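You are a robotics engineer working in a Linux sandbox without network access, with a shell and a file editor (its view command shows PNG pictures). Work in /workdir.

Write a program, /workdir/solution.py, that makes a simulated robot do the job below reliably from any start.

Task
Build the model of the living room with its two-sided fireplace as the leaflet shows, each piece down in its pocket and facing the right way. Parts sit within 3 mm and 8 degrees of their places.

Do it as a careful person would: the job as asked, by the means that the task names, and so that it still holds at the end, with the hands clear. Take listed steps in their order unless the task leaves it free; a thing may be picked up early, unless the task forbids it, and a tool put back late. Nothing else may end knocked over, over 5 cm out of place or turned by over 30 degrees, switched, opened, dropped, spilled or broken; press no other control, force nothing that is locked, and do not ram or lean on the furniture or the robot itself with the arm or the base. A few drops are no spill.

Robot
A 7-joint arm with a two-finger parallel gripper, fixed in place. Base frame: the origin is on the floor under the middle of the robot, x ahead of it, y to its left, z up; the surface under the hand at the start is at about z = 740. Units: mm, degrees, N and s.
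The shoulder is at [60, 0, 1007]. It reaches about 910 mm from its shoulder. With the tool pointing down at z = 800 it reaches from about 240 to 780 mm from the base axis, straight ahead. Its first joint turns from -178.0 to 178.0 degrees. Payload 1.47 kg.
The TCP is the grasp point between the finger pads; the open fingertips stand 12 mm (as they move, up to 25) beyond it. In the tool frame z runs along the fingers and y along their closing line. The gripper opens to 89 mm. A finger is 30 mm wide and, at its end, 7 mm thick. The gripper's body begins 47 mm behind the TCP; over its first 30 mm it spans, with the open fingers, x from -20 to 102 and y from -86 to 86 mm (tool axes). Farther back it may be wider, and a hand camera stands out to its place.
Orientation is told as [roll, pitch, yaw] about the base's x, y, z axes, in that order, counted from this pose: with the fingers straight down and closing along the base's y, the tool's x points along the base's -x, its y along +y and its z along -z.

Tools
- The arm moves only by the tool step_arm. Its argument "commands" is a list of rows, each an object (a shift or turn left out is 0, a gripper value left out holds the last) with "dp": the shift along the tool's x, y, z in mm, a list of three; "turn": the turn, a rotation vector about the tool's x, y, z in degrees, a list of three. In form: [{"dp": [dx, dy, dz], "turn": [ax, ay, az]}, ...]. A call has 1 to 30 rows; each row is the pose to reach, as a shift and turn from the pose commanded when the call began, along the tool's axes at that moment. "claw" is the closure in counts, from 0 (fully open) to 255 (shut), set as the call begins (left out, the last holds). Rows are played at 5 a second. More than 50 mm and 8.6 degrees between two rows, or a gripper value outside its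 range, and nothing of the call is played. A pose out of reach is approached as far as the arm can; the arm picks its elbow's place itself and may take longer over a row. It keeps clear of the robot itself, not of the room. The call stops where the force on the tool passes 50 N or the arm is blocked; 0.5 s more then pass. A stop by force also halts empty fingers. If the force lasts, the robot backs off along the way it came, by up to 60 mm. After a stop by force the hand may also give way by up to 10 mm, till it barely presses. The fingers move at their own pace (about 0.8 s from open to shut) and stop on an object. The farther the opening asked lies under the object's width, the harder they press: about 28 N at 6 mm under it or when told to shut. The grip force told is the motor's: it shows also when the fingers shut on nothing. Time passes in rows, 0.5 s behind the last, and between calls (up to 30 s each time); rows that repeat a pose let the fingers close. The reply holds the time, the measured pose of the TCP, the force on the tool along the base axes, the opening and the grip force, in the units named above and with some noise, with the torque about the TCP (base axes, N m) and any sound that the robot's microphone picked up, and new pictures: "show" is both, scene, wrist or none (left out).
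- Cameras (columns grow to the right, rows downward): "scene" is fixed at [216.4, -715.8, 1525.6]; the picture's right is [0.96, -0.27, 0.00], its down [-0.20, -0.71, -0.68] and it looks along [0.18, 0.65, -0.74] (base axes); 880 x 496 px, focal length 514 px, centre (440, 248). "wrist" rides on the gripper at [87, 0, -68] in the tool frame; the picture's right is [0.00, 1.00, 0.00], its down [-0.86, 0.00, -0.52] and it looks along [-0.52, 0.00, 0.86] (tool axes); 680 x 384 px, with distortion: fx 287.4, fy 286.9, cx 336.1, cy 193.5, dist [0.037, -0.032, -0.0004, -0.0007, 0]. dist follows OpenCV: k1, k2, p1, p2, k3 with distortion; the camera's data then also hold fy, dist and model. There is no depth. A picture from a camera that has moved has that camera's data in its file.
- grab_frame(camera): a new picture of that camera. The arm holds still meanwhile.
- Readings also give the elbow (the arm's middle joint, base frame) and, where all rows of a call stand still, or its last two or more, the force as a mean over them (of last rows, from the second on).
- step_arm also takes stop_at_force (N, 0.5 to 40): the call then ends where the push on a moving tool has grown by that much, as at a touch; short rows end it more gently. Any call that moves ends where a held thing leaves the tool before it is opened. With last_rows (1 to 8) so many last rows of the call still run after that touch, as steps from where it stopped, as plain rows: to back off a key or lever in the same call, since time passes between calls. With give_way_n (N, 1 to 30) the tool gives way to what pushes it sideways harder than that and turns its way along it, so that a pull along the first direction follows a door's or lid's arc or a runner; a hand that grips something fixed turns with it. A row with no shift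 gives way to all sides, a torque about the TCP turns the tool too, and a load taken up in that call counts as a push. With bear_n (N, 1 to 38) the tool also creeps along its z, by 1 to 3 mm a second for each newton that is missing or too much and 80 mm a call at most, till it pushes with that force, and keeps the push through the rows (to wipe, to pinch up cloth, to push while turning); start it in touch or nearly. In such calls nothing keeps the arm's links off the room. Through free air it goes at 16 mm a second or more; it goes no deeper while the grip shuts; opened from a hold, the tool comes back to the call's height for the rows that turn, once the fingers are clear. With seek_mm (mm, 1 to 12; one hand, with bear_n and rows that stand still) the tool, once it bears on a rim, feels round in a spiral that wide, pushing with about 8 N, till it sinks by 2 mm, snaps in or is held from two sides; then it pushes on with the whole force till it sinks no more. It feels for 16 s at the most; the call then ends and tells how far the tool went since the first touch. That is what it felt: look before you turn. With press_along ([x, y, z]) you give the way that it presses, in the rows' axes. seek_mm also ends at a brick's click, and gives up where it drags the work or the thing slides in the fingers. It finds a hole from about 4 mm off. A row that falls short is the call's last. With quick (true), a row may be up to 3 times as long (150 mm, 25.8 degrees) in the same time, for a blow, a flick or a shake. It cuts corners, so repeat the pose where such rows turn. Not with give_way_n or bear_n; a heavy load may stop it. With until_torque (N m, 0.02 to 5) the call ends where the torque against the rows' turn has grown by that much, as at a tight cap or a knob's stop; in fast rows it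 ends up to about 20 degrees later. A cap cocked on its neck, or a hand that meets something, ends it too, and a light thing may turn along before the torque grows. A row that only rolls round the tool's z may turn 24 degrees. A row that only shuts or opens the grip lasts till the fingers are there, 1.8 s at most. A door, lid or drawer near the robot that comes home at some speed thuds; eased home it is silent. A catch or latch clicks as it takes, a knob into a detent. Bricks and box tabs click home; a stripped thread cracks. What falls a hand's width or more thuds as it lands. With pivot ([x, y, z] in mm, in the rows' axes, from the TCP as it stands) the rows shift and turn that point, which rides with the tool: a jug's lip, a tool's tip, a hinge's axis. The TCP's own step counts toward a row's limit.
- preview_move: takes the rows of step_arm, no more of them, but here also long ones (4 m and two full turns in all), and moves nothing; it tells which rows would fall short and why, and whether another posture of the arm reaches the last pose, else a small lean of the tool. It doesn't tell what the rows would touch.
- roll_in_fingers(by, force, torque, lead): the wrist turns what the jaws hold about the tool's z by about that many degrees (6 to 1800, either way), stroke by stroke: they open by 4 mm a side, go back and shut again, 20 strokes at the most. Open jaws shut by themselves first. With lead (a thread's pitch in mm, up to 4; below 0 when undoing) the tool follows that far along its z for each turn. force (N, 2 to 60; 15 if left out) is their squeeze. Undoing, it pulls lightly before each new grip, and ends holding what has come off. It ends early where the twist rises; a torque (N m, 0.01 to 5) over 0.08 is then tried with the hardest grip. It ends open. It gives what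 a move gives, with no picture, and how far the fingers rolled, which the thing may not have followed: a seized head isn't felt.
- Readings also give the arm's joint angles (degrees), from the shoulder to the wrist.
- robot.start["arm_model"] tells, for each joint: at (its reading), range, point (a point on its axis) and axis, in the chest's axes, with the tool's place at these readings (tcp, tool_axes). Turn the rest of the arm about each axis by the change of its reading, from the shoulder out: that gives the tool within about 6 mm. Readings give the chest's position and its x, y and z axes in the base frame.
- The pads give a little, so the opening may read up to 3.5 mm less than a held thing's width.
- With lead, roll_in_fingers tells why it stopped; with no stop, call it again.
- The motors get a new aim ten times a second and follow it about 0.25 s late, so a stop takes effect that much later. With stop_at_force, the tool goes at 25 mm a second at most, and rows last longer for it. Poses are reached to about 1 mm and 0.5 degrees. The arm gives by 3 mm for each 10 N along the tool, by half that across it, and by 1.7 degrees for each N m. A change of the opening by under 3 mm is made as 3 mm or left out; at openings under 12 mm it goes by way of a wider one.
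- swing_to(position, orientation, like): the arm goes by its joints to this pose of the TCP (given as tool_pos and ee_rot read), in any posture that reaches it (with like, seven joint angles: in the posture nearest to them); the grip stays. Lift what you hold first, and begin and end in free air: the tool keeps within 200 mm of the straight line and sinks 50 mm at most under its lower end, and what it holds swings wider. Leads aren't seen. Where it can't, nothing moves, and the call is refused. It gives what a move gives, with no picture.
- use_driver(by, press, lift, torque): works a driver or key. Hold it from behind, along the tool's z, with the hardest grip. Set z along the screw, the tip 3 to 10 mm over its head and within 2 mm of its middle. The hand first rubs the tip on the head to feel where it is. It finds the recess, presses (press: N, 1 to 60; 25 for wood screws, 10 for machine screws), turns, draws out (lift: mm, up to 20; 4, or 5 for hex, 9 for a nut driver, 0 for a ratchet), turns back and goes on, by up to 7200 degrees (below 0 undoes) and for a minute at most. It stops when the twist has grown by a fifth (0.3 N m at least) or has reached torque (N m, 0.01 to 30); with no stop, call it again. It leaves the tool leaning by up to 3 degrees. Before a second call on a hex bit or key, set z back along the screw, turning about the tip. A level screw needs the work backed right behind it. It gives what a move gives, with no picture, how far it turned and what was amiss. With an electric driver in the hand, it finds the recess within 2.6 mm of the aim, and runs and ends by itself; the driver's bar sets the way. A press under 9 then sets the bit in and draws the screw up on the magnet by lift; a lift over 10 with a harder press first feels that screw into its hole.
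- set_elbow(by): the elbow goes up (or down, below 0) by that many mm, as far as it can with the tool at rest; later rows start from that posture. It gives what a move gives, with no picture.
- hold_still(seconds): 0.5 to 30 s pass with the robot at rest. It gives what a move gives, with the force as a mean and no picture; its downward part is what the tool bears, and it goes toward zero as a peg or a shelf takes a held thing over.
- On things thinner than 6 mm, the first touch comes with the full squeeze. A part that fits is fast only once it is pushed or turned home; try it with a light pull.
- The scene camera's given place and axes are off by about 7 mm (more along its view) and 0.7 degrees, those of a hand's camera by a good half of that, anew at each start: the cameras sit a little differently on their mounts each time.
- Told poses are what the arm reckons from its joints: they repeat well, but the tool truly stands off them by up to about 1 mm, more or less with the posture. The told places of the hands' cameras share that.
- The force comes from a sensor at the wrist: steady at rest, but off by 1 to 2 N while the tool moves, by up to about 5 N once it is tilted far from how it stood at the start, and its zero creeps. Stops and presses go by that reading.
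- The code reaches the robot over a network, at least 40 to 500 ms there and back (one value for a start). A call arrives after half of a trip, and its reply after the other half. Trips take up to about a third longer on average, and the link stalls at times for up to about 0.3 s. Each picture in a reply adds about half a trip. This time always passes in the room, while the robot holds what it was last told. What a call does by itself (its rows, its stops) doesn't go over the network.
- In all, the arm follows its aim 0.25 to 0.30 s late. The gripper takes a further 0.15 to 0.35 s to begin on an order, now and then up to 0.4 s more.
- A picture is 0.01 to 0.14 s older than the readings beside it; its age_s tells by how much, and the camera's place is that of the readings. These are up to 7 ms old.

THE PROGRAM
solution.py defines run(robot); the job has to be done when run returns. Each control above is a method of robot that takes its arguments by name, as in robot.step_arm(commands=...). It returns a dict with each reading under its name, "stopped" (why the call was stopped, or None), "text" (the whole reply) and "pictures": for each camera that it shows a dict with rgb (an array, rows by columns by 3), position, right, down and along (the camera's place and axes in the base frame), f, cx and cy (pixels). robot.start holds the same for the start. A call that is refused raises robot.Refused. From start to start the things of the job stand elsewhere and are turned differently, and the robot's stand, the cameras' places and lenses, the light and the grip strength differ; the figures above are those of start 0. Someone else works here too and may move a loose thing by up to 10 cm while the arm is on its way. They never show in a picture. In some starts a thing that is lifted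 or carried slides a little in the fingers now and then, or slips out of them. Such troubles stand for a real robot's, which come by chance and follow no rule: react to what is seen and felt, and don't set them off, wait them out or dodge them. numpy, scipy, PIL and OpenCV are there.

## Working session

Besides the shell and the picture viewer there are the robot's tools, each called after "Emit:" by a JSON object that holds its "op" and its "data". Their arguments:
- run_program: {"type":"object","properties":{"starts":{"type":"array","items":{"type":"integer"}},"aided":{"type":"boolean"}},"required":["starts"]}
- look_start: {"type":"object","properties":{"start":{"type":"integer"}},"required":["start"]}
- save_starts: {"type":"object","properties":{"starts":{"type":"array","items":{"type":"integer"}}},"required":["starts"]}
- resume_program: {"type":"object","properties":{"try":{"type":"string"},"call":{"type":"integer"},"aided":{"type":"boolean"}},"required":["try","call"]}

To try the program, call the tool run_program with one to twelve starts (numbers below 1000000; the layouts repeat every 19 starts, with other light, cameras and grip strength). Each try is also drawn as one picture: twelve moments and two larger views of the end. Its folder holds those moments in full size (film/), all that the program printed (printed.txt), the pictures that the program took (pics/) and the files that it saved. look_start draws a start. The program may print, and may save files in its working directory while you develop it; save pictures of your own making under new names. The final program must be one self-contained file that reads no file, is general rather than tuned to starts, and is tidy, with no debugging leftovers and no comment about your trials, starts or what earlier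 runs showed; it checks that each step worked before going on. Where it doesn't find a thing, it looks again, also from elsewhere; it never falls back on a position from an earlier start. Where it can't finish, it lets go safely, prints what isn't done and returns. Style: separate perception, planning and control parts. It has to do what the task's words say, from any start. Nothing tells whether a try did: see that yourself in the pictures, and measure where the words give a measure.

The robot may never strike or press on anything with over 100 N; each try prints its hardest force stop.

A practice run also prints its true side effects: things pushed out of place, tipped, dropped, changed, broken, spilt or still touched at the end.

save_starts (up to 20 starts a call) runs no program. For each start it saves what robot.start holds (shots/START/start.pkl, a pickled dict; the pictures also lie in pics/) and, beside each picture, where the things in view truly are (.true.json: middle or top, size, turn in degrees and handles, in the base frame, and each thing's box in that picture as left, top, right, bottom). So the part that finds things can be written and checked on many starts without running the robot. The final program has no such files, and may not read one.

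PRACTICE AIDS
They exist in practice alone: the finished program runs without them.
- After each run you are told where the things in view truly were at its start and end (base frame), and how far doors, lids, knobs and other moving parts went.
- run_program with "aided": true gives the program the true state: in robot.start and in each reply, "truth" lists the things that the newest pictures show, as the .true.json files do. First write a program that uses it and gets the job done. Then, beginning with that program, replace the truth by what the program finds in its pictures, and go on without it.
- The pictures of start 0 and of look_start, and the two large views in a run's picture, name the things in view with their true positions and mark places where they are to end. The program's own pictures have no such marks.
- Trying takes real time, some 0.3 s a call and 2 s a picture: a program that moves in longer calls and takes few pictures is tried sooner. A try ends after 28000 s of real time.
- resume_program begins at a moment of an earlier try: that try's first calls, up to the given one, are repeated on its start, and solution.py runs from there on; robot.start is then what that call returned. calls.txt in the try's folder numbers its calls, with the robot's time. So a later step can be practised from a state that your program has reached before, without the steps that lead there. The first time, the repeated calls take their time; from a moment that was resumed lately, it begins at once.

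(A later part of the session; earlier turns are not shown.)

```bash
cd /workdir && cat src/e_finding.py
```

```text
# ======================================================================================
# Perception: finding the trays and the pieces
# ======================================================================================

CELL, LAYER, LEVELS = 2.5, 3.0, 40
PATCH, BORDER = 110, 24  # in cells: half the side of the ground that is searched at a time, and of the largest piece
DOUBTFUL = 0.23  # the credit below which a piece is not taken to be there


def colour_codes(colours):
    return (np.clip(colours, 0, 255).astype(np.int32) >> 2) @ np.array([4096, 64, 1], np.int32)


@cache
def likeness(material, darkest):
    """For each colour code, how well it passes for the material: in shade, in full light or with a sheen."""
    colours, best = lattice(*[np.arange(2, 256, 4)] * 3), np.inf
    sheens = (0, 12, 24) if material in (RED, LEAF, GREEN, BRASS, NAVY, SHADE) else (0, 8)
    for paint, sheen in itertools.product(np.array(PAINTS[material], float), sheens):
        shade = np.clip((colours - sheen) @ paint / (paint @ paint), darkest, 1.15)
        error = np.linalg.norm(colours - sheen - shade[:, None] * paint, axis=1)
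        best = np.minimum(best, error / (4 + 0.035 * shade * paint.max()))
    return robust_weights(best, 2.0).astype(np.float32)


def colour_support(shape, pose, views, others):
    """How well the colours seen on the shape's faces fit their materials."""
    skin, scores, weights = shape.skin, [0.0], [1e-6]
    points, normals = apply(pose, skin.point), skin.normal @ pose[:3, :3].T
    for view in views:
        facing = dot(normals, unit(view.eye - points))
        seen = facing > 0.25
        seen[seen] = view.shows(points[seen] + 0.3 * normals[seen], [Body(shape, pose), *others])
        codes = colour_codes(sample(view.image, view.project(points[seen])))
        for material in set(skin.material[seen]):
            these = skin.material[seen] == material
            scores.extend(likeness(material, 0.42)[codes[these]])
            weights.extend((facing * skin.area)[seen][these])
    return np.average(scores, weights=weights)


@cache
def top_view(shape):
    """The upright shape from above: places and materials of its top, of its surroundings, and its level edges."""
    eye, step = 5000 * UP, np.clip(shape.radius / 7, 3.5, 6)
    top = shape.skin.where(shape.skin.normal[:, 2] > 0.5)
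    top = top.where(~shape.hides(top.point + 0.3 * top.normal, eye))
    edges = shape.contours(eye)
    edges = edges.where((np.abs(edges.along[:, 2]) < 0.5) & (edges.bend > -10))
    beside = Samples(point=edges.point + 5 * unit(edges.outward * [1, 1, 0]), material=edges.materials.max(1))
    beside = beside.where(cKDTree(top.point[:, :2]).query(beside.point[:, :2])[0] > 4.5)
    return [part.where(thinned(part.point, size * step)) for part, size in ((top, 1.2), (beside, 1.5), (edges, 1))]


@cache
def all_round(shape):
    """A few samples from all over the shape: of its skin and of its sharp edges."""
    return [part.where(scattered(part.point, 48)) for part in (shape.skin, shape.edges.where(shape.edges.bend > 40))]


def doubled(along):
    """The cosine and sine of twice the heading of these directions, shortened for those that aren't level."""
    x, y = along[..., 0], along[..., 1]
    return np.stack([x * x - y * y, 2 * x * y], -1).astype(np.float32)


def distinct(shape, options, count):
    """The best of the (score, pose) options that differ from each other."""
    chosen = []
    for score, pose in sorted(options, key=itemgetter(0), reverse=True):
        if len(chosen) < count and not any(alike(shape, pose, other, 12, 25) for _, other in chosen):
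            chosen.append((score, pose))
    return chosen


def novelty(view, image, known):
    """For each pixel, from 0 to 1, how little its colour is accounted for by the known bodies there."""
    codes, covered = colour_codes(image), np.zeros((len(PAINTS) + 1, *view.size[::-1] // 4 + 1), np.uint8)
    for body in known:
        skin = body.shape.skin
        points = apply(body.pose, skin.point)
        pixels = view.project(points)
        shown = view.frames(pixels, 0) & (dot(skin.normal @ body.pose[:3, :3].T, view.eye - points) > 0)
        columns, rows = pixels[shown].astype(int).T // 4
        covered[skin.material[shown], rows, columns] = 1
    explained = np.zeros(codes.shape, np.float32)
    for material in np.flatnonzero(covered.any((1, 2))):
        region = cv2.resize(cv2.dilate(covered[material], np.ones((3, 3))), view.size, interpolation=cv2.INTER_NEAREST)
        explained = np.maximum(explained, region * likeness(material, 0.45)[codes])
    return cv2.dilate(1 - cv2.dilate(np.minimum(1.5 * explained, 1), np.ones((5, 5))), np.ones((11, 11)))


class Evidence:
    """The colours and level edges on which several views agree, in layers above a patch of ground."""

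    def __init__(self, views, frame, ground, known=()):
        self.views, self.frame = views, frame
        self.ground = apply(frame, lattice(*[CELL * np.arange(-PATCH, PATCH + 1)] * 2, [0])).reshape(2 * PATCH + 1, -1, 3)
        self.ground[..., 2] = ground(self.ground)
        self.images = [cv2.GaussianBlur(view.image, (0, 0), 0.5 * CELL * view.scale_at(frame[:3, 3]).clip(0.5, 2)) for view in views]
        self.weights = [0.5 + 0.5 * novelty(view, image, known) for view, image in zip(views, self.images)]
        self.layers, self.votes = {}, {}

    def layer(self, level):
        """Each view's colour codes and share of the vote, and the edges' doubled directions."""
        if level not in self.layers:
            self.layers[level] = self.gather(level)
        return self.layers[level]

    def gather(self, level):
        codes, shown, weights, edges = [], [], [], []
        for view, image, weight in zip(self.views, self.images, self.weights):
            pixels = view.project(self.ground + UP * level * LAYER)
            colours = sample(image, pixels)
            shades = np.log(colours + 15)
            shades = 3 * shades - 2 * shades.mean(-1, keepdims=True)
            dx, dy = (cv2.Sobel(shades, -1, *order, scale=0.125) for order in ((0, 1), (1, 0)))
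            xx, yy, xy = dot(dx, dx), dot(dy, dy), dot(dx, dy)
            edges.append(np.array([yy - xx, -2 * xy]) / (xx + yy + 0.006))
            codes.append(colour_codes(colours))
            shown.append(cv2.erode(sample(view.open_mask, pixels, cv2.INTER_NEAREST), np.ones((3, 3))))
            weights.append(sample(weight, pixels))
        shares = np.multiply(shown, weights) / np.maximum(np.sum(shown, 0), len(shown) / 2).astype(np.float32)
        return np.array(codes), shares, (shares[:, None] * edges).sum(0)

    def colour(self, material, level):
        if (material, level) not in self.votes:
            codes, shares, _ = self.layer(level)
            self.votes[material, level] = (likeness(material, 0.6)[codes] * shares).sum(0)
        return self.votes[material, level]


class UprightSearch(Evidence):
    """Tries a shape upright at every place and turn on the ground."""

    def __init__(self, views, frame, workplace):
        super().__init__(views, frame, workplace.ground)

    def scores(self, shape, yaw):
        size, rotation = 2 * (PATCH - BORDER) + 1, turn(UP * yaw)
        top, beside, edges = top_view(shape)

        def windows(part):
            cells = np.rint(part.point @ rotation.T / [CELL, CELL, LAYER]).astype(int)
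            corners = np.clip(cells[:, :2] + BORDER, 0, 2 * BORDER)
            return [(level, np.s_[..., i:i + size, j:j + size]) for (i, j), level in zip(corners, cells[:, 2])]

        inside, outside = (sum(self.colour(material, level)[window] for material, (level, window)
                               in zip(part.material, windows(part))) / max(part.count, 1) for part in (top, beside))
        outline = sum(np.tensordot(parts, self.layer(level)[2][window], 1)
                      for parts, (level, window) in zip(doubled(edges.along @ rotation.T), windows(edges))) / edges.count
        return (np.maximum(outline, 0) + 0.5 * np.maximum(inside - outside, 0)) * (0.25 + inside)

    def guesses(self, shape, count):
        """The most promising poses of the shape, as (score, pose)."""
        options, period = [], 360 / shape.folds if shape.folds else 1
        for yaw in spread(0, period, np.degrees(4.5 / np.linalg.norm(shape.high[:2]))):
            scores = self.scores(shape, yaw)
            peaks = np.flatnonzero(scores == cv2.dilate(scores, np.ones((9, 9))))
            for peak in peaks[np.argsort(-scores.flat[peaks])[:4]]:
                place = self.ground[tuple(np.add(np.unravel_index(peak, scores.shape), BORDER))]
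                options.append((scores.flat[peak], flat_pose(*place, yaw + heading(self.frame[:3, 0]))))
        return distinct(shape, options, count)


class TumbledSearch(Evidence):
    """Lets many poses of a shape, turned every which way, climb toward where they explain the views best."""

    def __init__(self, views, frame, workplace):
        super().__init__(views, frame, lambda _: frame[2, 3], workplace.bodies())
        self.random, self.size = np.random.default_rng(0), (*self.ground.shape[:2], LEVELS)
        self.edges = np.stack([self.layer(level)[2] for level in range(LEVELS)], -1).reshape(2, -1).T.copy()
        self.barred = np.repeat(~workplace.top.covers(self.ground), LEVELS)
        for body in workplace.bodies():
            self.barred[self.cells(apply(inverse(frame) @ body.pose, body.shape.filling))] = True

    def cells(self, points):
        cells = np.rint(points * np.float32([1 / CELL, 1 / CELL, 1 / LAYER])).astype(np.int32) + np.int32([PATCH, PATCH, 0])
        return np.ravel_multi_index(np.moveaxis(cells, -1, 0), self.size, mode="clip")

    def colours(self, shape):
        """For each cell, the share of the views that show any of the shape's colours there, and those of each material."""
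        tables = [likeness(material, 0.45) for material in np.unique(all_round(shape)[0].material)]
        volumes = np.array([np.stack([(table[codes] * shares).sum(0) for codes, shares, _ in map(self.layer, range(LEVELS))], -1).ravel()
                            for table in (np.max(tables, 0), *tables)])
        volumes[:, self.barred] = -0.5
        return volumes

    def scores(self, shape, colours, places, rotations):
        skin, edges = all_round(shape)
        places, rotations = places[:, None].astype(np.float32), rotations.transpose(0, 2, 1).astype(np.float32)
        points = (skin.point - skin.normal - shape.middle).astype(np.float32) @ rotations + places
        cells, upward = self.cells(points), np.maximum(rotations[..., 2] @ skin.normal.T, 1e-3)
        own = colours[np.unique(skin.material, return_inverse=True)[1] + 1, cells]
        inside = (np.where(points[..., 2] > -2, colours[0, cells], -0.5).mean(1) + np.average(own, 1, upward)) / 2
        seen = self.edges[self.cells((edges.point - shape.middle).astype(np.float32) @ rotations + places)]
        along = doubled(edges.along.astype(np.float32) @ rotations)
        shown = np.clip(0.8 + rotations[..., 2] @ edges.outward.T, 0, 1)
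        outline = dot(dot(seen, along), shown) / (dot(np.hypot(along[..., 0], along[..., 1]), shown) + 1)
        return (np.maximum(outline, 0) + 0.7 * inside) * np.maximum(inside, 0)

    def guesses(self, shape, count):
        """The most promising poses of the shape, as (score, pose)."""
        colours, size = self.colours(shape), self.size
        reach = round(0.6 * shape.radius / CELL)
        chance = ndimage.uniform_filter(colours[0].reshape(size), reach).clip(0) ** 4
        chance = (chance * ndimage.uniform_filter(np.square(self.edges).sum(1).reshape(size), 3 * reach).clip(0)).ravel() + np.float64(1e-12)
        places = np.transpose(np.unravel_index(self.random.choice(chance.size, 30000, p=chance / chance.sum()), size))
        places, rotations = (places - [PATCH, PATCH, 0]) * [CELL, CELL, LAYER], Rotation.random(len(places), self.random).as_matrix()
        scores = self.scores(shape, colours, places, rotations)
        for climbers, stride in zip((800, 600, 400, 300, 200, 150, 100, 60), (6, 5, 4, 3, 2.5, 2, 1.5, 1)):
            best = np.argsort(-scores)[:climbers]
            steps = self.random.normal(0, stride, (climbers, 20, 6)) * np.linspace(0, 1, 20)[:, None] ** 0.5
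            places = (places[best, None] + steps[..., :3]).reshape(-1, 3)
            rotations = turn(steps[..., 3:].reshape(-1, 3) * 90 / shape.radius) @ np.repeat(rotations[best], 20, 0)
            scores = self.scores(shape, colours, places, rotations)
            best = scores.reshape(climbers, 20).argmax(1) + 20 * np.arange(climbers)
            places, rotations, scores = places[best], rotations[best], scores[best]
        poses = [self.frame @ make_pose(place - rotation @ shape.middle, rotation) for place, rotation in zip(places, rotations)]
        return distinct(shape, zip(scores, poses), count)


def nearest_twin(shape, pose, other):
    """Of the poses in which the shape looks just as in this one, the nearest to the other."""
    spin = spin_of(pose[:3, :3].T @ other[:3, :3])
    return pose @ flat_pose(0, 0, 0, spin - (wrap(spin, 360 / shape.folds) if shape.folds else 0))


def alike(shape, pose, other, distance, angle):
    turned = twist_between(nearest_twin(shape, pose, other), other)[3:]
    apart = apply(pose, shape.middle) - apply(other, shape.middle)
    return np.linalg.norm(apart) < distance and np.linalg.norm(turned) < angle


def settle(shape, pose, views, others, ground):
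    """The shape's pose by the views: flat on its ground if they allow that, else as they show it."""
    free = fit_pose(shape, pose, views, others, [5, 5, 3, 3, 3, 6], (3, 2, 2))
    rest = max(shape.rests, key=lambda rest: rest[2, :3] @ free[2, :3])
    middle, between = apply(free, shape.middle), free[:3, :3] @ rest[:3, :3].T
    flat = flat_pose(*middle[:2], ground(middle), spin_of(between)) @ rest
    gaps = apply(flat, shape.edges.point) - apply(free, shape.edges.point)
    if np.abs(gaps).max() > 5:
        return free
    flat = fit_pose(shape, flat, views, others, [2, 2, 0.08, 0.01, 0.01, 3], (2, 2))
    supports = [edge_support(shape, option, views, others)[0] for option in (flat, free)]
    hovering = gaps[:, 2].max() < -2 and np.ptp(gaps[:, 2]) < 1.5
    return free if supports[1] > supports[0] + 0.04 and not hovering else flat


def credit(body, views, others):
    """From 0 to 1, how well the views bear the body out."""
    support, amount = edge_support(body.shape, body.pose, views, others)
    return support * min(1, amount / 15) * colour_support(body.shape, body.pose, views, others)


def refined(shape, pose, views, others):
    return fit_pose(shape, pose, views, others, [5, 5, 5, 8, 8, 8], (6, 5, 4, 3, 2, 2))


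@cache
def look_alikes(shape):
    """The turns about its middle after which the shape fills much the same room."""
    group = Rotation.create_group("O" if shape.folds else "I").as_matrix()
    changes = [make_pose(shape.middle - rotation @ shape.middle, rotation) for rotation in group]
    options = [(np.mean(shape.material_at(apply(change, shape.filling)) != AIR), change) for change in changes]
    return [change for share, change in distinct(shape, options, len(options)) if share > 0.7]


def right_way_round(body, views, workplace):
    """The body or a look-alike of it, whichever accounts best for the edges; in doubt the more upright one."""
    shape, others = body.shape, workplace.bodies()

    def rated(pose):
        support, amount = edge_support(shape, pose, views, others)
        detail = np.sqrt(amount * sum(shape.contours(apply(inverse(pose), view.eye)).count for view in views))
        likely = (1 + 0.075 * pose[2, 2]) * (1 if workplace.has_room_for(Body(shape, pose)) else 0.5)
        return (support - 0.35) * detail * colour_support(shape, pose, views, others) ** 2 * likely, pose

    options = distinct(shape, [rated(refined(shape, body.pose @ change, views, others)) for change in look_alikes(shape)], 4)
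    options = [rated(settle(shape, pose, views, others, workplace.ground)) for _, pose in options]
    note("ways", kind=body.kind, options=options)  # DEBUG
    return Body(shape, max(options, key=itemgetter(0))[1], body.kind)


def recognise(searches, least_credit, workplace):
    """Adds those of the missing pieces that the searches turn up to the loose ones; True if there were any."""
    views, missing = searches[0].views, Counter(workplace.missing())
    guesses = [(score, Body(SHAPES[kind], pose, kind)) for search in searches for kind, count in missing.items()
               for score, pose in search.guesses(SHAPES[kind], 4 + 2 * count) if score > 0.14]
    guesses = [(score, body) for score, body in guesses if not any(map(body.overlaps, workplace.pieces()))]
    bodies = [Body(body.shape, refined(body.shape, body.pose, views, workplace.bodies()), body.kind) for score, body in guesses
              if not any(better > 1.7 * score and body.overlaps(rival) for better, rival in guesses)]
    rated = [(credit(body, views, workplace.bodies()), body) for body in bodies]
    for score, body in sorted(rated, key=itemgetter(0), reverse=True):
        if score > DOUBTFUL and body.kind in workplace.missing() and not any(map(body.overlaps, workplace.pieces())):
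            body = right_way_round(body, views, workplace)
            note("candidate", kind=body.kind, pose=body.pose, first=score, credit=credit(body, views, workplace.bodies()), tumbled=len(searches) > 1, taken=workplace.has_room_for(body) and credit(body, views, workplace.bodies()) > least_credit(body))  # DEBUG
            if workplace.has_room_for(body) and credit(body, views, workplace.bodies()) > least_credit(body):
                workplace.loose.append(body)
    return Counter(workplace.missing()) != missing


def find_tray(views, table, side):
    """The tray on one side of the plate, by the wood of its rim; None if there is none."""
    frame = table @ flat_pose(side * 320, 0, 0)
    ground = apply(frame, lattice(*[CELL * np.arange(-130, 131)] * 2, [TRAY.high[2]]))
    wood = np.mean([likeness(WOOD, 0.6)[colour_codes(sample(v.image, v.project(ground)))] for v in views], 0).reshape(261, -1)
    wood = np.maximum(cv2.morphologyEx(wood, cv2.MORPH_TOPHAT, np.ones((7, 7))), 0)
    rim = (TRAY.material_at(lattice(*[CELL * np.arange(-85, 86)] * 2, [8])) == WOOD).reshape(171, -1).astype(np.float32)
    found = []
    for yaw in np.arange(-30, 30.1, 1):
        turned = cv2.warpAffine(rim / rim.sum(), cv2.getRotationMatrix2D((85, 85), yaw, 1), rim.shape)
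        _, score, _, (column, row) = cv2.minMaxLoc(cv2.matchTemplate(wood, turned, cv2.TM_CCORR))
        found.append((score, CELL * (row - 45), CELL * (column - 45), yaw))
    score, x, y, yaw = max(found)
    pose = fit_pose(TRAY, frame @ flat_pose(x, y, 0, yaw), views, [], [5, 5, 0.01, 0.01, 0.01, 1], (3, 2, 2))
    return Body(TRAY, pose, "tray") if score > 0.2 else None


@dataclass
class Workplace:
    """What is known of the table: the plate, the trays, the loose pieces and those that are built in."""

    table: np.ndarray
    plate: Body
    trays: list = field(default_factory=list)
    loose: list = field(default_factory=list)
    built: dict = field(default_factory=dict)

    def bodies(self, *without):
        return [body for body in (self.plate, *self.trays, *self.loose, *self.built.values()) if body not in without]

    def pieces(self, *without):
        return self.bodies(self.plate, *self.trays, *without)

    def ground(self, points):
        in_tray = np.any([np.zeros(points.shape[:-1]), *(tray.covers(points) for tray in self.trays)], 0)
        return self.table[2, 3] + np.maximum(PLATE_SIZE[2] * self.plate.covers(points), TRAY_FLOOR * in_tray)

    @property
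    def top(self):
        return Body(TABLE_TOP, self.table)

    def has_room_for(self, body):
        """Whether the body is over the table and reaches into nothing that is known."""
        return self.top.covers(body.middle) and not any(map(body.overlaps, (self.top, *self.bodies())))

    def support(self, step):
        return next((body for body in self.built.values() if body.kind == step.on), self.plate)

    def place(self, step):
        return self.support(step).pose @ step.place

    def loosen(self, piece):
        """Counts the piece among the loose ones, also if it was built in."""
        self.built = {step: body for step, body in self.built.items() if body is not piece}
        if piece not in self.loose:
            self.loose.append(piece)

    def move_plate(self, pose):
        """Takes the plate, with all that is built on it, to stand at the pose."""
        change = pose @ inverse(self.plate.pose)
        for body in (self.plate, *self.built.values()):
            body.pose = change @ body.pose

    def shows_gone(self, piece, views):
        """Whether the views show clearly that the piece is not where it is taken to be."""
        others = self.bodies(piece)
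        seen = Body(piece.shape, fit_pose(piece.shape, piece.pose, views, others, [1, 1, 0.5, 0.5, 0.5, 1], (4, 3, 2)))
        amount = edge_support(seen.shape, seen.pose, views, others)[1]
        note("gone", kind=piece.kind, amount=amount, credit=credit(seen, views, others), support=edge_support(seen.shape, seen.pose, views, others)[0], at=piece.middle)  # DEBUG
        return amount > 20 and credit(seen, views, others) < DOUBTFUL

    def shows_unseated(self, step, views):
        """Whether the views show clearly that a built piece is not down in its place."""
        piece = self.built[step]
        shape, others = piece.shape, self.bodies(piece)
        seated = fit_pose(shape, piece.pose, views, others, [0.5, 0.5, 0.03, 0.03, 0.03, 1], (3, 2, 2))
        free = fit_pose(shape, piece.pose, views, others, [2, 2, 2, 3, 3, 3], (7, 5, 4, 3, 2, 2))
        if_seated, if_free = (credit(Body(shape, pose), views, others) for pose in (seated, free))
        place = nearest_twin(shape, self.place(step), free)
        raised = (apply(free, shape.edges.point) - apply(place, shape.edges.point))[:, 2].max()
        displaced = if_free > if_seated + 0.05 and (raised > 2.5 or not alike(shape, free, place, 3, 7))
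        note("seated", kind=piece.kind, amount=edge_support(shape, seated, views, others)[1], seated=if_seated, free=if_free, displaced=displaced, raised=raised, off=twist_between(place, free), views=len(views))  # DEBUG
        return edge_support(shape, seated, views, others)[1] > 30 and (displaced or if_seated < DOUBTFUL)

    def burdens(self, step):
        """The later steps whose pieces stand on or over this step's piece."""
        later = LEAFLET[LEAFLET.index(step) + 1:]
        return [other for other in later if other in self.built and self.built[other].stands_over(self.built[step])]

    def review_plate(self, views):
        pose, pieces = self.plate.pose, self.pieces()
        options = [pose]
        if edge_support(PLATE, pose, views, pieces)[0] < 0.5:
            options.append(search_plate(views, pose[:3, 3], 120, heading(pose[:3, 0]) + np.arange(-30, 31), 2.5)[0])
        options = [fit_pose(PLATE, option, views, pieces, [3, 3, 0.05, 0.01, 0.01, 1], (5, 4, 3, 2, 2)) for option in options]
        self.move_plate(max(options, key=lambda option: edge_support(PLATE, option, views, pieces)[0]))

    def review(self, views, frame):
        """Refits what stands round the frame's origin, and forgets the pieces that have gone from there."""

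        def near(body):
            return np.abs(apply(inverse(frame), body.middle)[:2]).max() < 175

        if near(self.plate):
            self.review_plate(views)
        for step in reversed(LEAFLET):
            if step in self.built and near(self.built[step]) and not self.burdens(step) and self.shows_unseated(step, views):
                self.loosen(self.built[step])
        for piece in list(filter(near, self.loose)):
            piece.pose = settle(piece.shape, piece.pose, views, self.bodies(piece), self.ground)
            note("review", kind=piece.kind, credit=credit(piece, views, self.bodies(piece)))  # DEBUG
            if credit(piece, views, self.bodies(piece)) < 0.35:
                self.loose.remove(piece)

    def search(self, patches):
        """Looks for the missing pieces in the views of some patches: first for plain upright ones, then for any."""
        for views, frame in patches:
            if self.missing():
                recognise([UprightSearch(views, frame, self)], lambda body: 0.5 if upright(body.pose) else 1, self)
        for views, frame in patches:
            fruitful = True
            while fruitful and self.missing():
                fruitful = recognise([UprightSearch(views, frame, self), TumbledSearch(views, frame, self)], lambda _: 0.38, self)

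    def missing(self):
        """The kinds of the pieces whose whereabouts are unknown."""
        kinds = [step.kind for step in LEAFLET]
        for body in self.pieces():
            kinds.remove(body.kind)
        return kinds
```

```bash
cd /workdir && cat src/f_planning.py src/g_grasping.py
```

```text
# ======================================================================================
# Planning: what is in the way, where to look from, and how to get there
# ======================================================================================

MAP_LOW, MAP_SIZE = np.array([-720, -380]), np.array([1440, 800])
MAX_LEAN = 58.0
FINGER_GAP = 5.0
MARGIN, CLEARANCE = 16, 16.0  # kept beside and above things on the way


def block_skin(block, step):
    """Points on those faces of a part of the hand that can look downward."""
    points = lattice(*[np.linspace(low, high, int(np.ceil((high - low) / step)) + 1) for low, high in block.T])
    return points[np.isclose(points[:, 0], block[0, 0]) | np.isclose(points, block[1])[:, [0, 2]].any(1)]


@cache
def hand_points(opening):
    """The hand's outline in the tool frame; the fingertips also as they stand once they have closed on a piece."""
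    fingers, closed = finger_blocks(opening), finger_blocks(max(opening - 2 * FINGER_GAP - 2, 0))
    fingers[:4, 1, 2] += closed[0, 1, 2] - fingers[0, 1, 2]
    return np.vstack([block_skin(block, 6) for block in fingers[:4]]
                     + [block_skin(block, 10) for block in (*fingers[4:], *BODY_BLOCKS)])


def apply_all(poses, points):
    return points @ poses[:, :3, :3].transpose(0, 2, 1) + poses[:, None, :3, 3]


class Terrain:
    """The height of whatever stands on the table, on a millimetre map; what clears it can also be lifted."""

    def __init__(self, frame, bodies):
        self.local = inverse(frame)
        x, y = np.meshgrid(*[low + np.arange(size) for low, size in zip(MAP_LOW, MAP_SIZE)], indexing="ij", sparse=True)
        behind = y - BACK_OF_WORKPLACE
        leaflet, heaps = behind * np.where(behind > 185, 10, 1.75), np.clip(3 * behind, 0, 130) * (np.abs(x) > 250)
        self.heights = (np.maximum(leaflet, heaps) + frame[2, 3]).astype(np.float32)
        self.add(bodies)

    def add(self, bodies):
        for body in bodies:
            points = body.points
            np.maximum.at(self.heights, self.cells(points), points[:, 2])
        self.heights = cv2.morphologyEx(self.heights, cv2.MORPH_CLOSE, np.ones((5, 5)))
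        self.widened = {}

    def plus(self, body):
        terrain = copy.copy(self)
        terrain.heights = self.heights.copy()
        terrain.add([body])
        return terrain

    def raised(self, height):
        terrain = copy.copy(self)
        terrain.heights, terrain.widened = np.maximum(self.heights, np.float32(height)), {}
        return terrain

    def cells(self, points):
        cells = np.clip(np.rint(apply(self.local, points)[..., :2] - MAP_LOW).astype(int), 0, MAP_SIZE - 1)
        return cells[..., 0], cells[..., 1]

    def heights_within(self, margin):
        """The map of the greatest height within the margin of each place."""
        if margin not in self.widened:
            kind = cv2.MORPH_ELLIPSE if margin < 10 else cv2.MORPH_RECT
            self.widened[margin] = cv2.dilate(self.heights, cv2.getStructuringElement(kind, (2 * margin + 1,) * 2))
        return self.widened[margin]

    def headroom(self, poses, points, *margins):
        """For each margin and pose, how far the points that ride with the pose stay above the terrain."""
        placed = apply_all(poses, points)
        cells = self.cells(placed)
        return np.array([(placed[..., 2] - self.heights_within(margin)[cells]).min(1) for margin in margins])

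    def room_round(self, places, free):
        """How far each place is from the nearest cell of the map that is not free."""
        return ndimage.distance_transform_edt(free[::2, ::2])[tuple(np.array(self.cells(places)) // 2)] * 2


def edge_hazard(table, places):
    """From 1 upward, how likely a piece that falls at these places is to go over the table's edge or under the leaflet."""
    return 1 + ((apply(inverse(table), places)[:, 1] - 25) / 100) ** 4


def parking_spots(workplace, terrain, shape, count):
    """Level, free places for the shape, with as much room round them as can be had and well within reach."""
    places = apply(workplace.table, lattice(np.arange(-520, 521, 8), np.arange(-124, 141, 8), [0]))
    places[:, 2] = workplace.ground(places)
    level = terrain.room_round(places, cv2.morphologyEx(terrain.heights, cv2.MORPH_GRADIENT, np.ones((3, 3))) < 2)
    open_round = terrain.room_round(places, terrain.heights < workplace.table[2, 3] + PLATE_SIZE[2] + 2)
    merit = (np.minimum(level - shape.radius, 25) + 0.5 * np.minimum(open_round, 150)
             - 0.15 * np.abs(np.linalg.norm(places[:, :2], axis=1) - 500) - 8 * edge_hazard(workplace.table, places))
    taken = workplace.plate.covers(places) | (terrain.heights[terrain.cells(places)] > places[:, 2] + 2)
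    merit[taken | (level < np.linalg.norm(shape.high[:2]) + 6)] = -np.inf
    spots = []
    while len(spots) < count and np.isfinite(merit.max()):
        spots.append(places[merit.argmax()])
        merit[np.linalg.norm(places - spots[-1], axis=1) < 150] = -np.inf
    return spots


def milestones(corners):
    return np.r_[0, np.cumsum(np.linalg.norm(np.diff(corners, axis=0), axis=1) + 1e-6)]


def along(corners, shares):
    """The places at these shares of the way through the corners."""
    marks = milestones(corners)
    return np.transpose([np.interp(shares * marks[-1], marks, values) for values in np.transpose(corners)])


def glide(start, goal, step=40.0, about=0.0, via=(), via_leans=()):
    """Poses on the straight way to the goal, short enough for rows; the hand yaws by roughly the given angle."""
    (yaw, lean), (end_yaw, end_lean) = split_turn(start[:3, :3]), split_turn(goal[:3, :3])
    spin, places, leans = about + wrap(end_yaw - yaw - about), [start[:3, 3], *via, goal[:3, 3]], [lean, *via_leans, end_lean]
    count = int(max(milestones(places)[-1] / step, (abs(spin) + 1.1 * milestones(leans)[-1]) / 7.8)) + 1
    shares, poses = np.arange(1, count + 1) / count, np.tile(np.eye(4), (count, 1, 1))
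    poses[:, :3, :3], poses[:, :3, 3] = hand_turn(yaw + shares * spin, along(leans, shares)), along(places, shares)
    return list(poses)


def at_height(pose, height):
    return shifted(pose, UP * (height - pose[2, 3]))


class Navigator:
    """Finds reachable, free hand poses and the ways between them."""

    def __init__(self, kinematics, table):
        self.kinematics, self.table = kinematics, table
        self.waypoints = apply(table, lattice(np.arange(-420, 421, 70), np.arange(-125, 116, 60), [0]))

    def reaches(self, path):
        joints, reached = self.kinematics.solve(path)
        return reached.all() and np.all(np.abs(np.diff(joints, axis=0)) < 35)

    def ways(self, terrain, start, goal, points, laden, via_leans):
        """Ways that clear the terrain, straight or by a waypoint: low, short and, if laden, far from the edge first."""
        first, last = self.kinematics.solve([start, goal])[0]
        spin = (last[0] - first[0]) - (last[6] - first[6])
        ends, options = np.array([start[:3, 3], goal[:3, 3]]), []
        waypoints = self.waypoints * [1, 1, 0] + UP * ends[:, 2].mean()
        detours = np.linalg.norm(waypoints[:, None] - ends, axis=2).sum(1) - np.linalg.norm(ends[1] - ends[0])
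        for via in [[]] + [[waypoint] for waypoint in waypoints[np.argsort(detours)[:36 if laden else 8]]]:
            way = np.array([start] + glide(start, goal, 20 if laden else 32, spin, via, via_leans))
            needed = way[:, 2, 3] + np.maximum(CLEARANCE - terrain.headroom(way, points, MARGIN)[0], 0)
            needed = np.where(needed > way[:, 2, 3], needed, 0)
            needed = np.maximum(ndimage.maximum_filter1d(needed, 3), way[:, 2, 3])
            way[:, 2, 3] = np.minimum(np.maximum.accumulate(needed), np.maximum.accumulate(needed[::-1])[::-1])
            hazard = (way[:, 2, 3] - self.table[2, 3]) ** 2 * (edge_hazard(self.table, way[:, :3, 3]) if laden else 1)
            options.append(((milestones(way[:, :2, 3])[-1] + 150) * hazard.mean(), way))
        return [way for _, way in sorted(options, key=itemgetter(0))]

    def route(self, terrain, start, goal, points, laden):
        """The best way that the arm can take, if need be with the hand upright in between; None if there is none."""
        for via_leans in ([], [0 * UP]):
            for way in self.ways(terrain, start, goal, points, laden, via_leans):
                path = [pose for a, b in itertools.pairwise([start, *way, goal]) for pose in glide(a, b, 26 if laden else 42)]
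                if self.reaches(path):
                    return path
        return None

    def viewpoint(self, terrain, camera, target, eye, preferred_yaw=None):
        """The hand pose, leaning as little as it can, that puts the camera at the eye, facing the target."""
        along = unit(target - eye)
        right = unit(np.cross(along, direction(45) + UP))
        poses = np.array([make_pose(eye, np.c_[right, np.cross(along, right), along] @ turn(UP * roll)) @ inverse(camera)
                          for roll in range(0, 360, 12)])
        cost = angle_between(poses[:, :3, 2], -UP)
        joints, usable = self.kinematics.solve(poses)
        usable &= (cost < MAX_LEAN) & (np.abs(joints[:, 6]) < 160) & (joints[:, 3] > 45)
        usable &= terrain.headroom(poses, hand_points(FULL_OPENING), MARGIN)[0] > CLEARANCE
        if preferred_yaw is not None:
            cost += 0.1 * np.abs(wrap(heading(-poses[:, :3, 0].T) - preferred_yaw))
        return poses[np.where(usable, cost, np.inf).argmin()] if usable.any() else None

    def tour(self, terrain, camera, frame, stations, start):
        """Viewpoints, in a handy order, for rows of target x and y, bearing, angle from the vertical and distance."""
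        poses = []
        for x, y, bearing, slant, distance in stations:
            target, bearing = apply(frame, [x, y, 22]), bearing + heading(frame[:3, 0])
            for swerve, share in ((0, 1), (20, 1), (-20, 1), (0, 0.6), (45, 0.8), (-45, 0.8)):
                angle = np.radians(slant * share)
                eye = target + distance * (np.sin(angle) * direction(bearing + swerve) + np.cos(angle) * UP)
                pose = self.viewpoint(terrain, camera, target, eye, bearing + 180)
                if pose is not None:
                    poses.append(pose)
                    break
        wrist = self.kinematics.solve([start] + poses)[0][:, 6]
        return [poses[i] for i in np.argsort(wrist[1:] * -np.sign(wrist[0]))]


# ======================================================================================
# Planning: how to hold a piece, and by which moves to bring it to its place
# ======================================================================================

PAD_WIDTH, PAD_LENGTH, JAW_DEPTH = 30, 39, 49
NOTHING = -999.0


def thickness_maps(shape, axes):
    """The shape's two outer faces along the middle one of the axes, on a millimetre grid round its middle."""
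    half = np.abs(axes.T) @ (shape.high - shape.middle)
    grids = [np.arange(-np.ceil(h) - 1, np.ceil(h) + 1, step) + step / 2 for h, step in zip(half, (1, 0.5, 1))]
    solid = (shape.material_at(shape.middle + lattice(*grids) @ axes.T) != AIR).reshape([len(g) for g in grids])
    faces = [np.where(solid, side * grids[1][:, None] + 0.25, NOTHING).max(1) for side in (1, -1)]
    return np.stack(faces, -1).astype(np.float32), np.array([grids[0][0], grids[2][0]])


def pad_fits(shape, axes, faces, corner, swing):
    """The grasps with the hand swung so far about its closing line, rated by where the pads touch."""
    hand = axes @ turn([0, swing, 0])
    mass, depths = (shape.centre_of_mass - shape.middle) @ hand, (shape.edges.point - shape.middle) @ hand[:, 2]
    sides, ends = mass[0] + np.arange(-24, 25, 6), np.arange(min(depths.max() - 2, depths.min() + JAW_DEPTH), depths.min() + 3, -2.5)
    tips = lattice(sides, [0], ends)
    pad = lattice(spread(-PAD_WIDTH / 2, PAD_WIDTH / 2, 1), [0], spread(-JAW_DEPTH, 0, 1))
    between = sample(faces, ((tips[:, None] + pad) @ turn([0, swing, 0]).T)[..., [2, 0]] - corner[::-1], cv2.INTER_NEAREST)
    outer = between.max(1)
    touch = (between > outer[:, None] - 0.9).all(-1) & (pad[:, 2] > -PAD_LENGTH)
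    width, area = outer.sum(1), np.maximum(touch.sum(1), 1)
    centre = touch @ pad / area[:, None]
    spreads = np.sqrt(np.maximum(touch @ pad ** 2 / area[:, None] - centre ** 2, 0.01))[:, [0, 2]]
    tips[:, 1] = (outer[:, 0] - outer[:, 1]) / 2
    cost = (10 / np.linalg.norm(spreads, axis=1) + 3 / spreads.min(1) + np.linalg.norm((tips + centre - mass) * [1, 0.7, 0.3], axis=1) / 10
            + (centre[:, 0] / 7) ** 2 + (3 / np.minimum(centre[:, 2], -0.5)) ** 2 + (centre[:, 2] / 30) ** 2)
    good = (width > 3) & (width < FULL_OPENING - 2 * FINGER_GAP) & (area > 15) & (cost < 12)
    places = shape.middle + (tips[good] - UP * tip_length(width[good])[:, None]) @ hand.T
    poses = [make_pose(place, hand @ turn(UP * flip)) for place in places for flip in (0, 180)]
    return Samples(pose=np.reshape(poses, (-1, 4, 4)), width=np.repeat(width[good], 2), cost=np.repeat(cost[good], 2))


@cache
def grasps(shape, from_above):
    """Ways to hold the shape: the tool's pose in its axes, the width held, and a cost for a weak hold."""
    found = []
    for axes in (np.eye(3), turn(UP * 90), turn([90, 0, 0]))[:3 - from_above]:
        if shape.folds or abs(axes[0, 1]) < 0.5:
            faces, corner = thickness_maps(shape, axes)
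            found += [pad_fits(shape, axes, faces, corner, swing) for swing in (range(135, 226, 15) if from_above else range(0, 360, 15))]
    return Samples.joined(found)


def twins(shape, pose):
    """The poses in which the shape looks the same; for a round one, some of them."""
    if shape.folds:
        return np.array([pose @ flat_pose(0, 0, 0, 360 / shape.folds * i) for i in range(shape.folds)])
    if abs(pose[2, 2]) < 0.9:
        return np.array([pose @ flat_pose(0, 0, 0, heading(pose[2, :2]))])
    return np.array([pose @ flat_pose(0, 0, 0, spin) for spin in range(0, 360, 18)])


def opening_for(width):
    return min(2 * round(width / 2 + FINGER_GAP), FULL_OPENING)


def lean_cost(tools):
    return (angle_between(tools[..., :3, 2], -UP) / 32) ** 2


@dataclass
class Transfer:
    """One move of a piece: the tool's pose in its axes, the width held, and its poses before and after."""

    piece: Body
    grasp: np.ndarray
    width: float
    source: np.ndarray
    target: np.ndarray
    cost: float
    remainder: float = 0.0  # the cost of the moves that have to follow
    step: Step = None  # the step that it completes, if any

    @property
    def total(self):
        return self.cost + self.remainder


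def cheapest(transfers):
    return min((t for t in transfers if t and np.isfinite(t.total)), key=lambda transfer: transfer.total, default=None)


class GraspPlanner:
    """Chooses the grasps that bring one piece to a pose, setting it down in between if need be."""

    def __init__(self, kinematics, camera, workplace, piece, shunned):
        self.kinematics, self.camera, self.workplace, self.shunned = kinematics, camera, workplace, shunned
        self.piece, self.shape = piece, piece.shape
        self.terrain = Terrain(workplace.table, workplace.bodies(piece))

    def room_costs(self, pose, tools, widths):
        """What speaks against the hand at each of these poses, round the piece at its pose, for lack of room."""
        costs, openings = np.empty(len(tools)), np.array([opening_for(width) for width in widths])
        with_piece = self.terrain.plus(Body(self.shape, pose))
        for opening in np.unique(openings):
            points, these = hand_points(opening), np.flatnonzero(openings == opening)
            for rows in np.array_split(these, len(these) // 200 + 1):
                room = self.terrain.headroom(tools[rows], points, 2, 4, 7, 12)
                tight = [2, 0.8, 0.3] @ (room[1:] < 1.5) + 1.5 * np.exp((1.5 - room[0].clip(0)) / 2)
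                costs[rows] = np.where(with_piece.headroom(tools[rows], points, 2)[0] > 1.5, tight, np.inf)
        eyes = (tools @ self.camera)[:, :3, 3]
        sights = eyes[:, None] + (apply(pose, self.shape.middle) - eyes)[:, None] * np.linspace(0.1, 0.9, 17)[:, None]
        return costs + 2 * (sights[..., 2] < self.terrain.heights[self.terrain.cells(sights)]).any(1)

    def reach_costs(self, tools):
        """What speaks against the arm's posture at these poses and above them."""
        _, kinds, kind_of = np.unique(np.round(tools[:, :3] * [20, 20, 20, 0.08]), True, True, axis=0)
        joints, reached = self.kinematics.solve(tools[kinds])
        reached &= self.kinematics.solve([shifted(tool, 70 * UP) for tool in tools[kinds]])[1]
        elbow, _, wrist, roll = np.abs(joints[:, 3:]).T
        return np.where(reached & (roll < 162), 2 * (42 / elbow) ** 6 + (15 / wrist) ** 2 + (roll / 160) ** 6, np.inf)[kind_of.ravel()]

    def rate(self, pose, options):
        """For each grasp, its least cost with the piece so placed, and the twin of the pose that gives it."""
        poses = twins(self.shape, pose)
        tools = poses[:, None] @ options.pose
        usable = (np.abs(tools[..., 2, 1]) < 0.65) & (angle_between(tools[..., :3, 2], -UP) < MAX_LEAN + 5)
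        costs = np.where(usable, lean_cost(tools) + 8 * tools[..., 2, 1] ** 2, np.inf)
        for failed in self.shunned:
            costs += 3 * (np.linalg.norm((tools - failed)[..., :3, :] * [1, 1, 1, 0.03], axis=(-2, -1)) < 0.6)
        if usable.any():
            costs[usable] += self.room_costs(pose, tools[usable], np.broadcast_to(options.width, usable.shape)[usable])
        usable = np.isfinite(costs)
        if usable.any():
            costs[usable] += self.reach_costs(tools[usable])
        return Samples(cost=costs.min(0), pose=poses[costs.argmin(0)])

    def link(self, options, source, target, remainder=0.0):
        costs = options.cost + source.cost + target.cost
        best = costs.argmin()
        return Transfer(self.piece, options.pose[best], options.width[best], source.pose[best], target.pose[best], costs[best], remainder)

    def direct(self, target):
        """The cheapest single transfer of the upright piece, or None."""
        source, options = self.piece.pose, grasps(self.shape, True)
        bound = options.cost + sum(lean_cost(twins(self.shape, pose)[0] @ options.pose) for pose in (source, target))
        order, best = np.argsort(bound), None
        for first in range(0, len(order), 80):
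            if best and best.cost < bound[order[first]] + 1:
                break
            some = options.where(order[first:first + 80])
            best = cheapest([self.link(some, self.rate(source, some), self.rate(target, some)), best])
        return best

    def stops(self, rests, terrain):
        """Poses in which the piece may be set down on the way."""
        spots = parking_spots(self.workplace, terrain, self.shape, 2)
        return [flat_pose(*spot, yaw + heading(spot) + 45 * count) @ rest for rest in rests for count, spot in enumerate(spots)
                for yaw in (range(0, 360, 90) if self.shape.folds or not upright(rest) else [0])]

    def indirect(self, target, rests):
        """The first transfer of the cheapest chain by way of such rests; the last starts from an upright one."""
        stops = self.stops(rests, self.terrain)
        options = grasps(self.shape, all(upright(pose) for pose in (self.piece.pose, *rests)))
        options = options.where(options.cost < options.cost.min() + 6)
        start, goal, *rated = [self.rate(pose, options) for pose in (self.piece.pose, target, *stops)]
        onward = np.array([self.link(options, stop, goal).cost + 3 if upright(pose) else np.inf for pose, stop in zip(stops, rated)])
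        hops = np.array([[(options.cost + a.cost + b.cost).min() + 3 for b in rated] for a in rated])
        for _ in range(2 * bool(stops)):
            onward = np.minimum(onward, (hops + onward).min(1))
        return cheapest(self.link(options, start, stop, remainder) for stop, remainder in zip(rated, onward))

    def toward(self, step):
        """The next transfer on the piece's way to the step's place, or None."""
        target = self.workplace.place(step)
        best = self.direct(target) if upright(self.piece.pose) else None
        if best:
            best.step = step
        for rests, enough in ((self.shape.rests[:1], 14), (self.shape.rests, 30)):
            if not best or best.total > enough:
                best = cheapest([best, self.indirect(target, rests)])
        return best

    def aside(self):
        """A transfer to a free spot at some distance, or None."""
        standing = upright(self.piece.pose)
        stops = self.stops(self.shape.rests[:1 if standing else None], self.terrain.plus(self.piece))
        options = grasps(self.shape, standing)
        start = self.rate(self.piece.pose, options)
        return cheapest(self.link(options, start, self.rate(stop, options), 4 * (not upright(stop))) for stop in stops)

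    def put_by(self, grasp, width):
        """A free pose for the piece that is already so held, or None."""
        options = Samples(pose=grasp[None], width=np.array([width]), cost=np.zeros(1))
        rated = [self.rate(stop, options) for stop in self.stops(self.shape.rests[:1], self.terrain)]
        transfer = cheapest(self.link(options, stop, stop) for stop in rated)
        return transfer and transfer.target


def next_transfer(planner, workplace, step):
    """What to move next: strays off the plate, then the step's own piece, or else a piece that hems these in."""
    placed = Body(SHAPES[step.kind], workplace.place(step))
    strays = [piece for piece in workplace.loose if workplace.plate.covers(piece.middle) or piece.stands_over(placed)]
    candidates = [piece for piece in workplace.loose if piece.kind == step.kind and set(strays) <= {piece}]
    best = cheapest(planner(piece).toward(step) for piece in candidates)
    if best or not (candidates or strays):
        return best
    crowded = np.array([body.middle for body in strays or (placed, *candidates)])
    movable = workplace.loose + [piece for built, piece in workplace.built.items() if not workplace.burdens(built) and piece.kind != step.on]
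    distances = {piece: np.linalg.norm(crowded - piece.middle, axis=1).min() for piece in movable if piece not in strays + candidates}
    neighbours = sorted((piece for piece in distances if distances[piece] < 130), key=lambda piece: (piece not in workplace.loose, distances[piece]))
    strays.sort(key=lambda piece: -piece.middle[2])
    return next(filter(None, (planner(piece).aside() for piece in strays + neighbours)), None)
```

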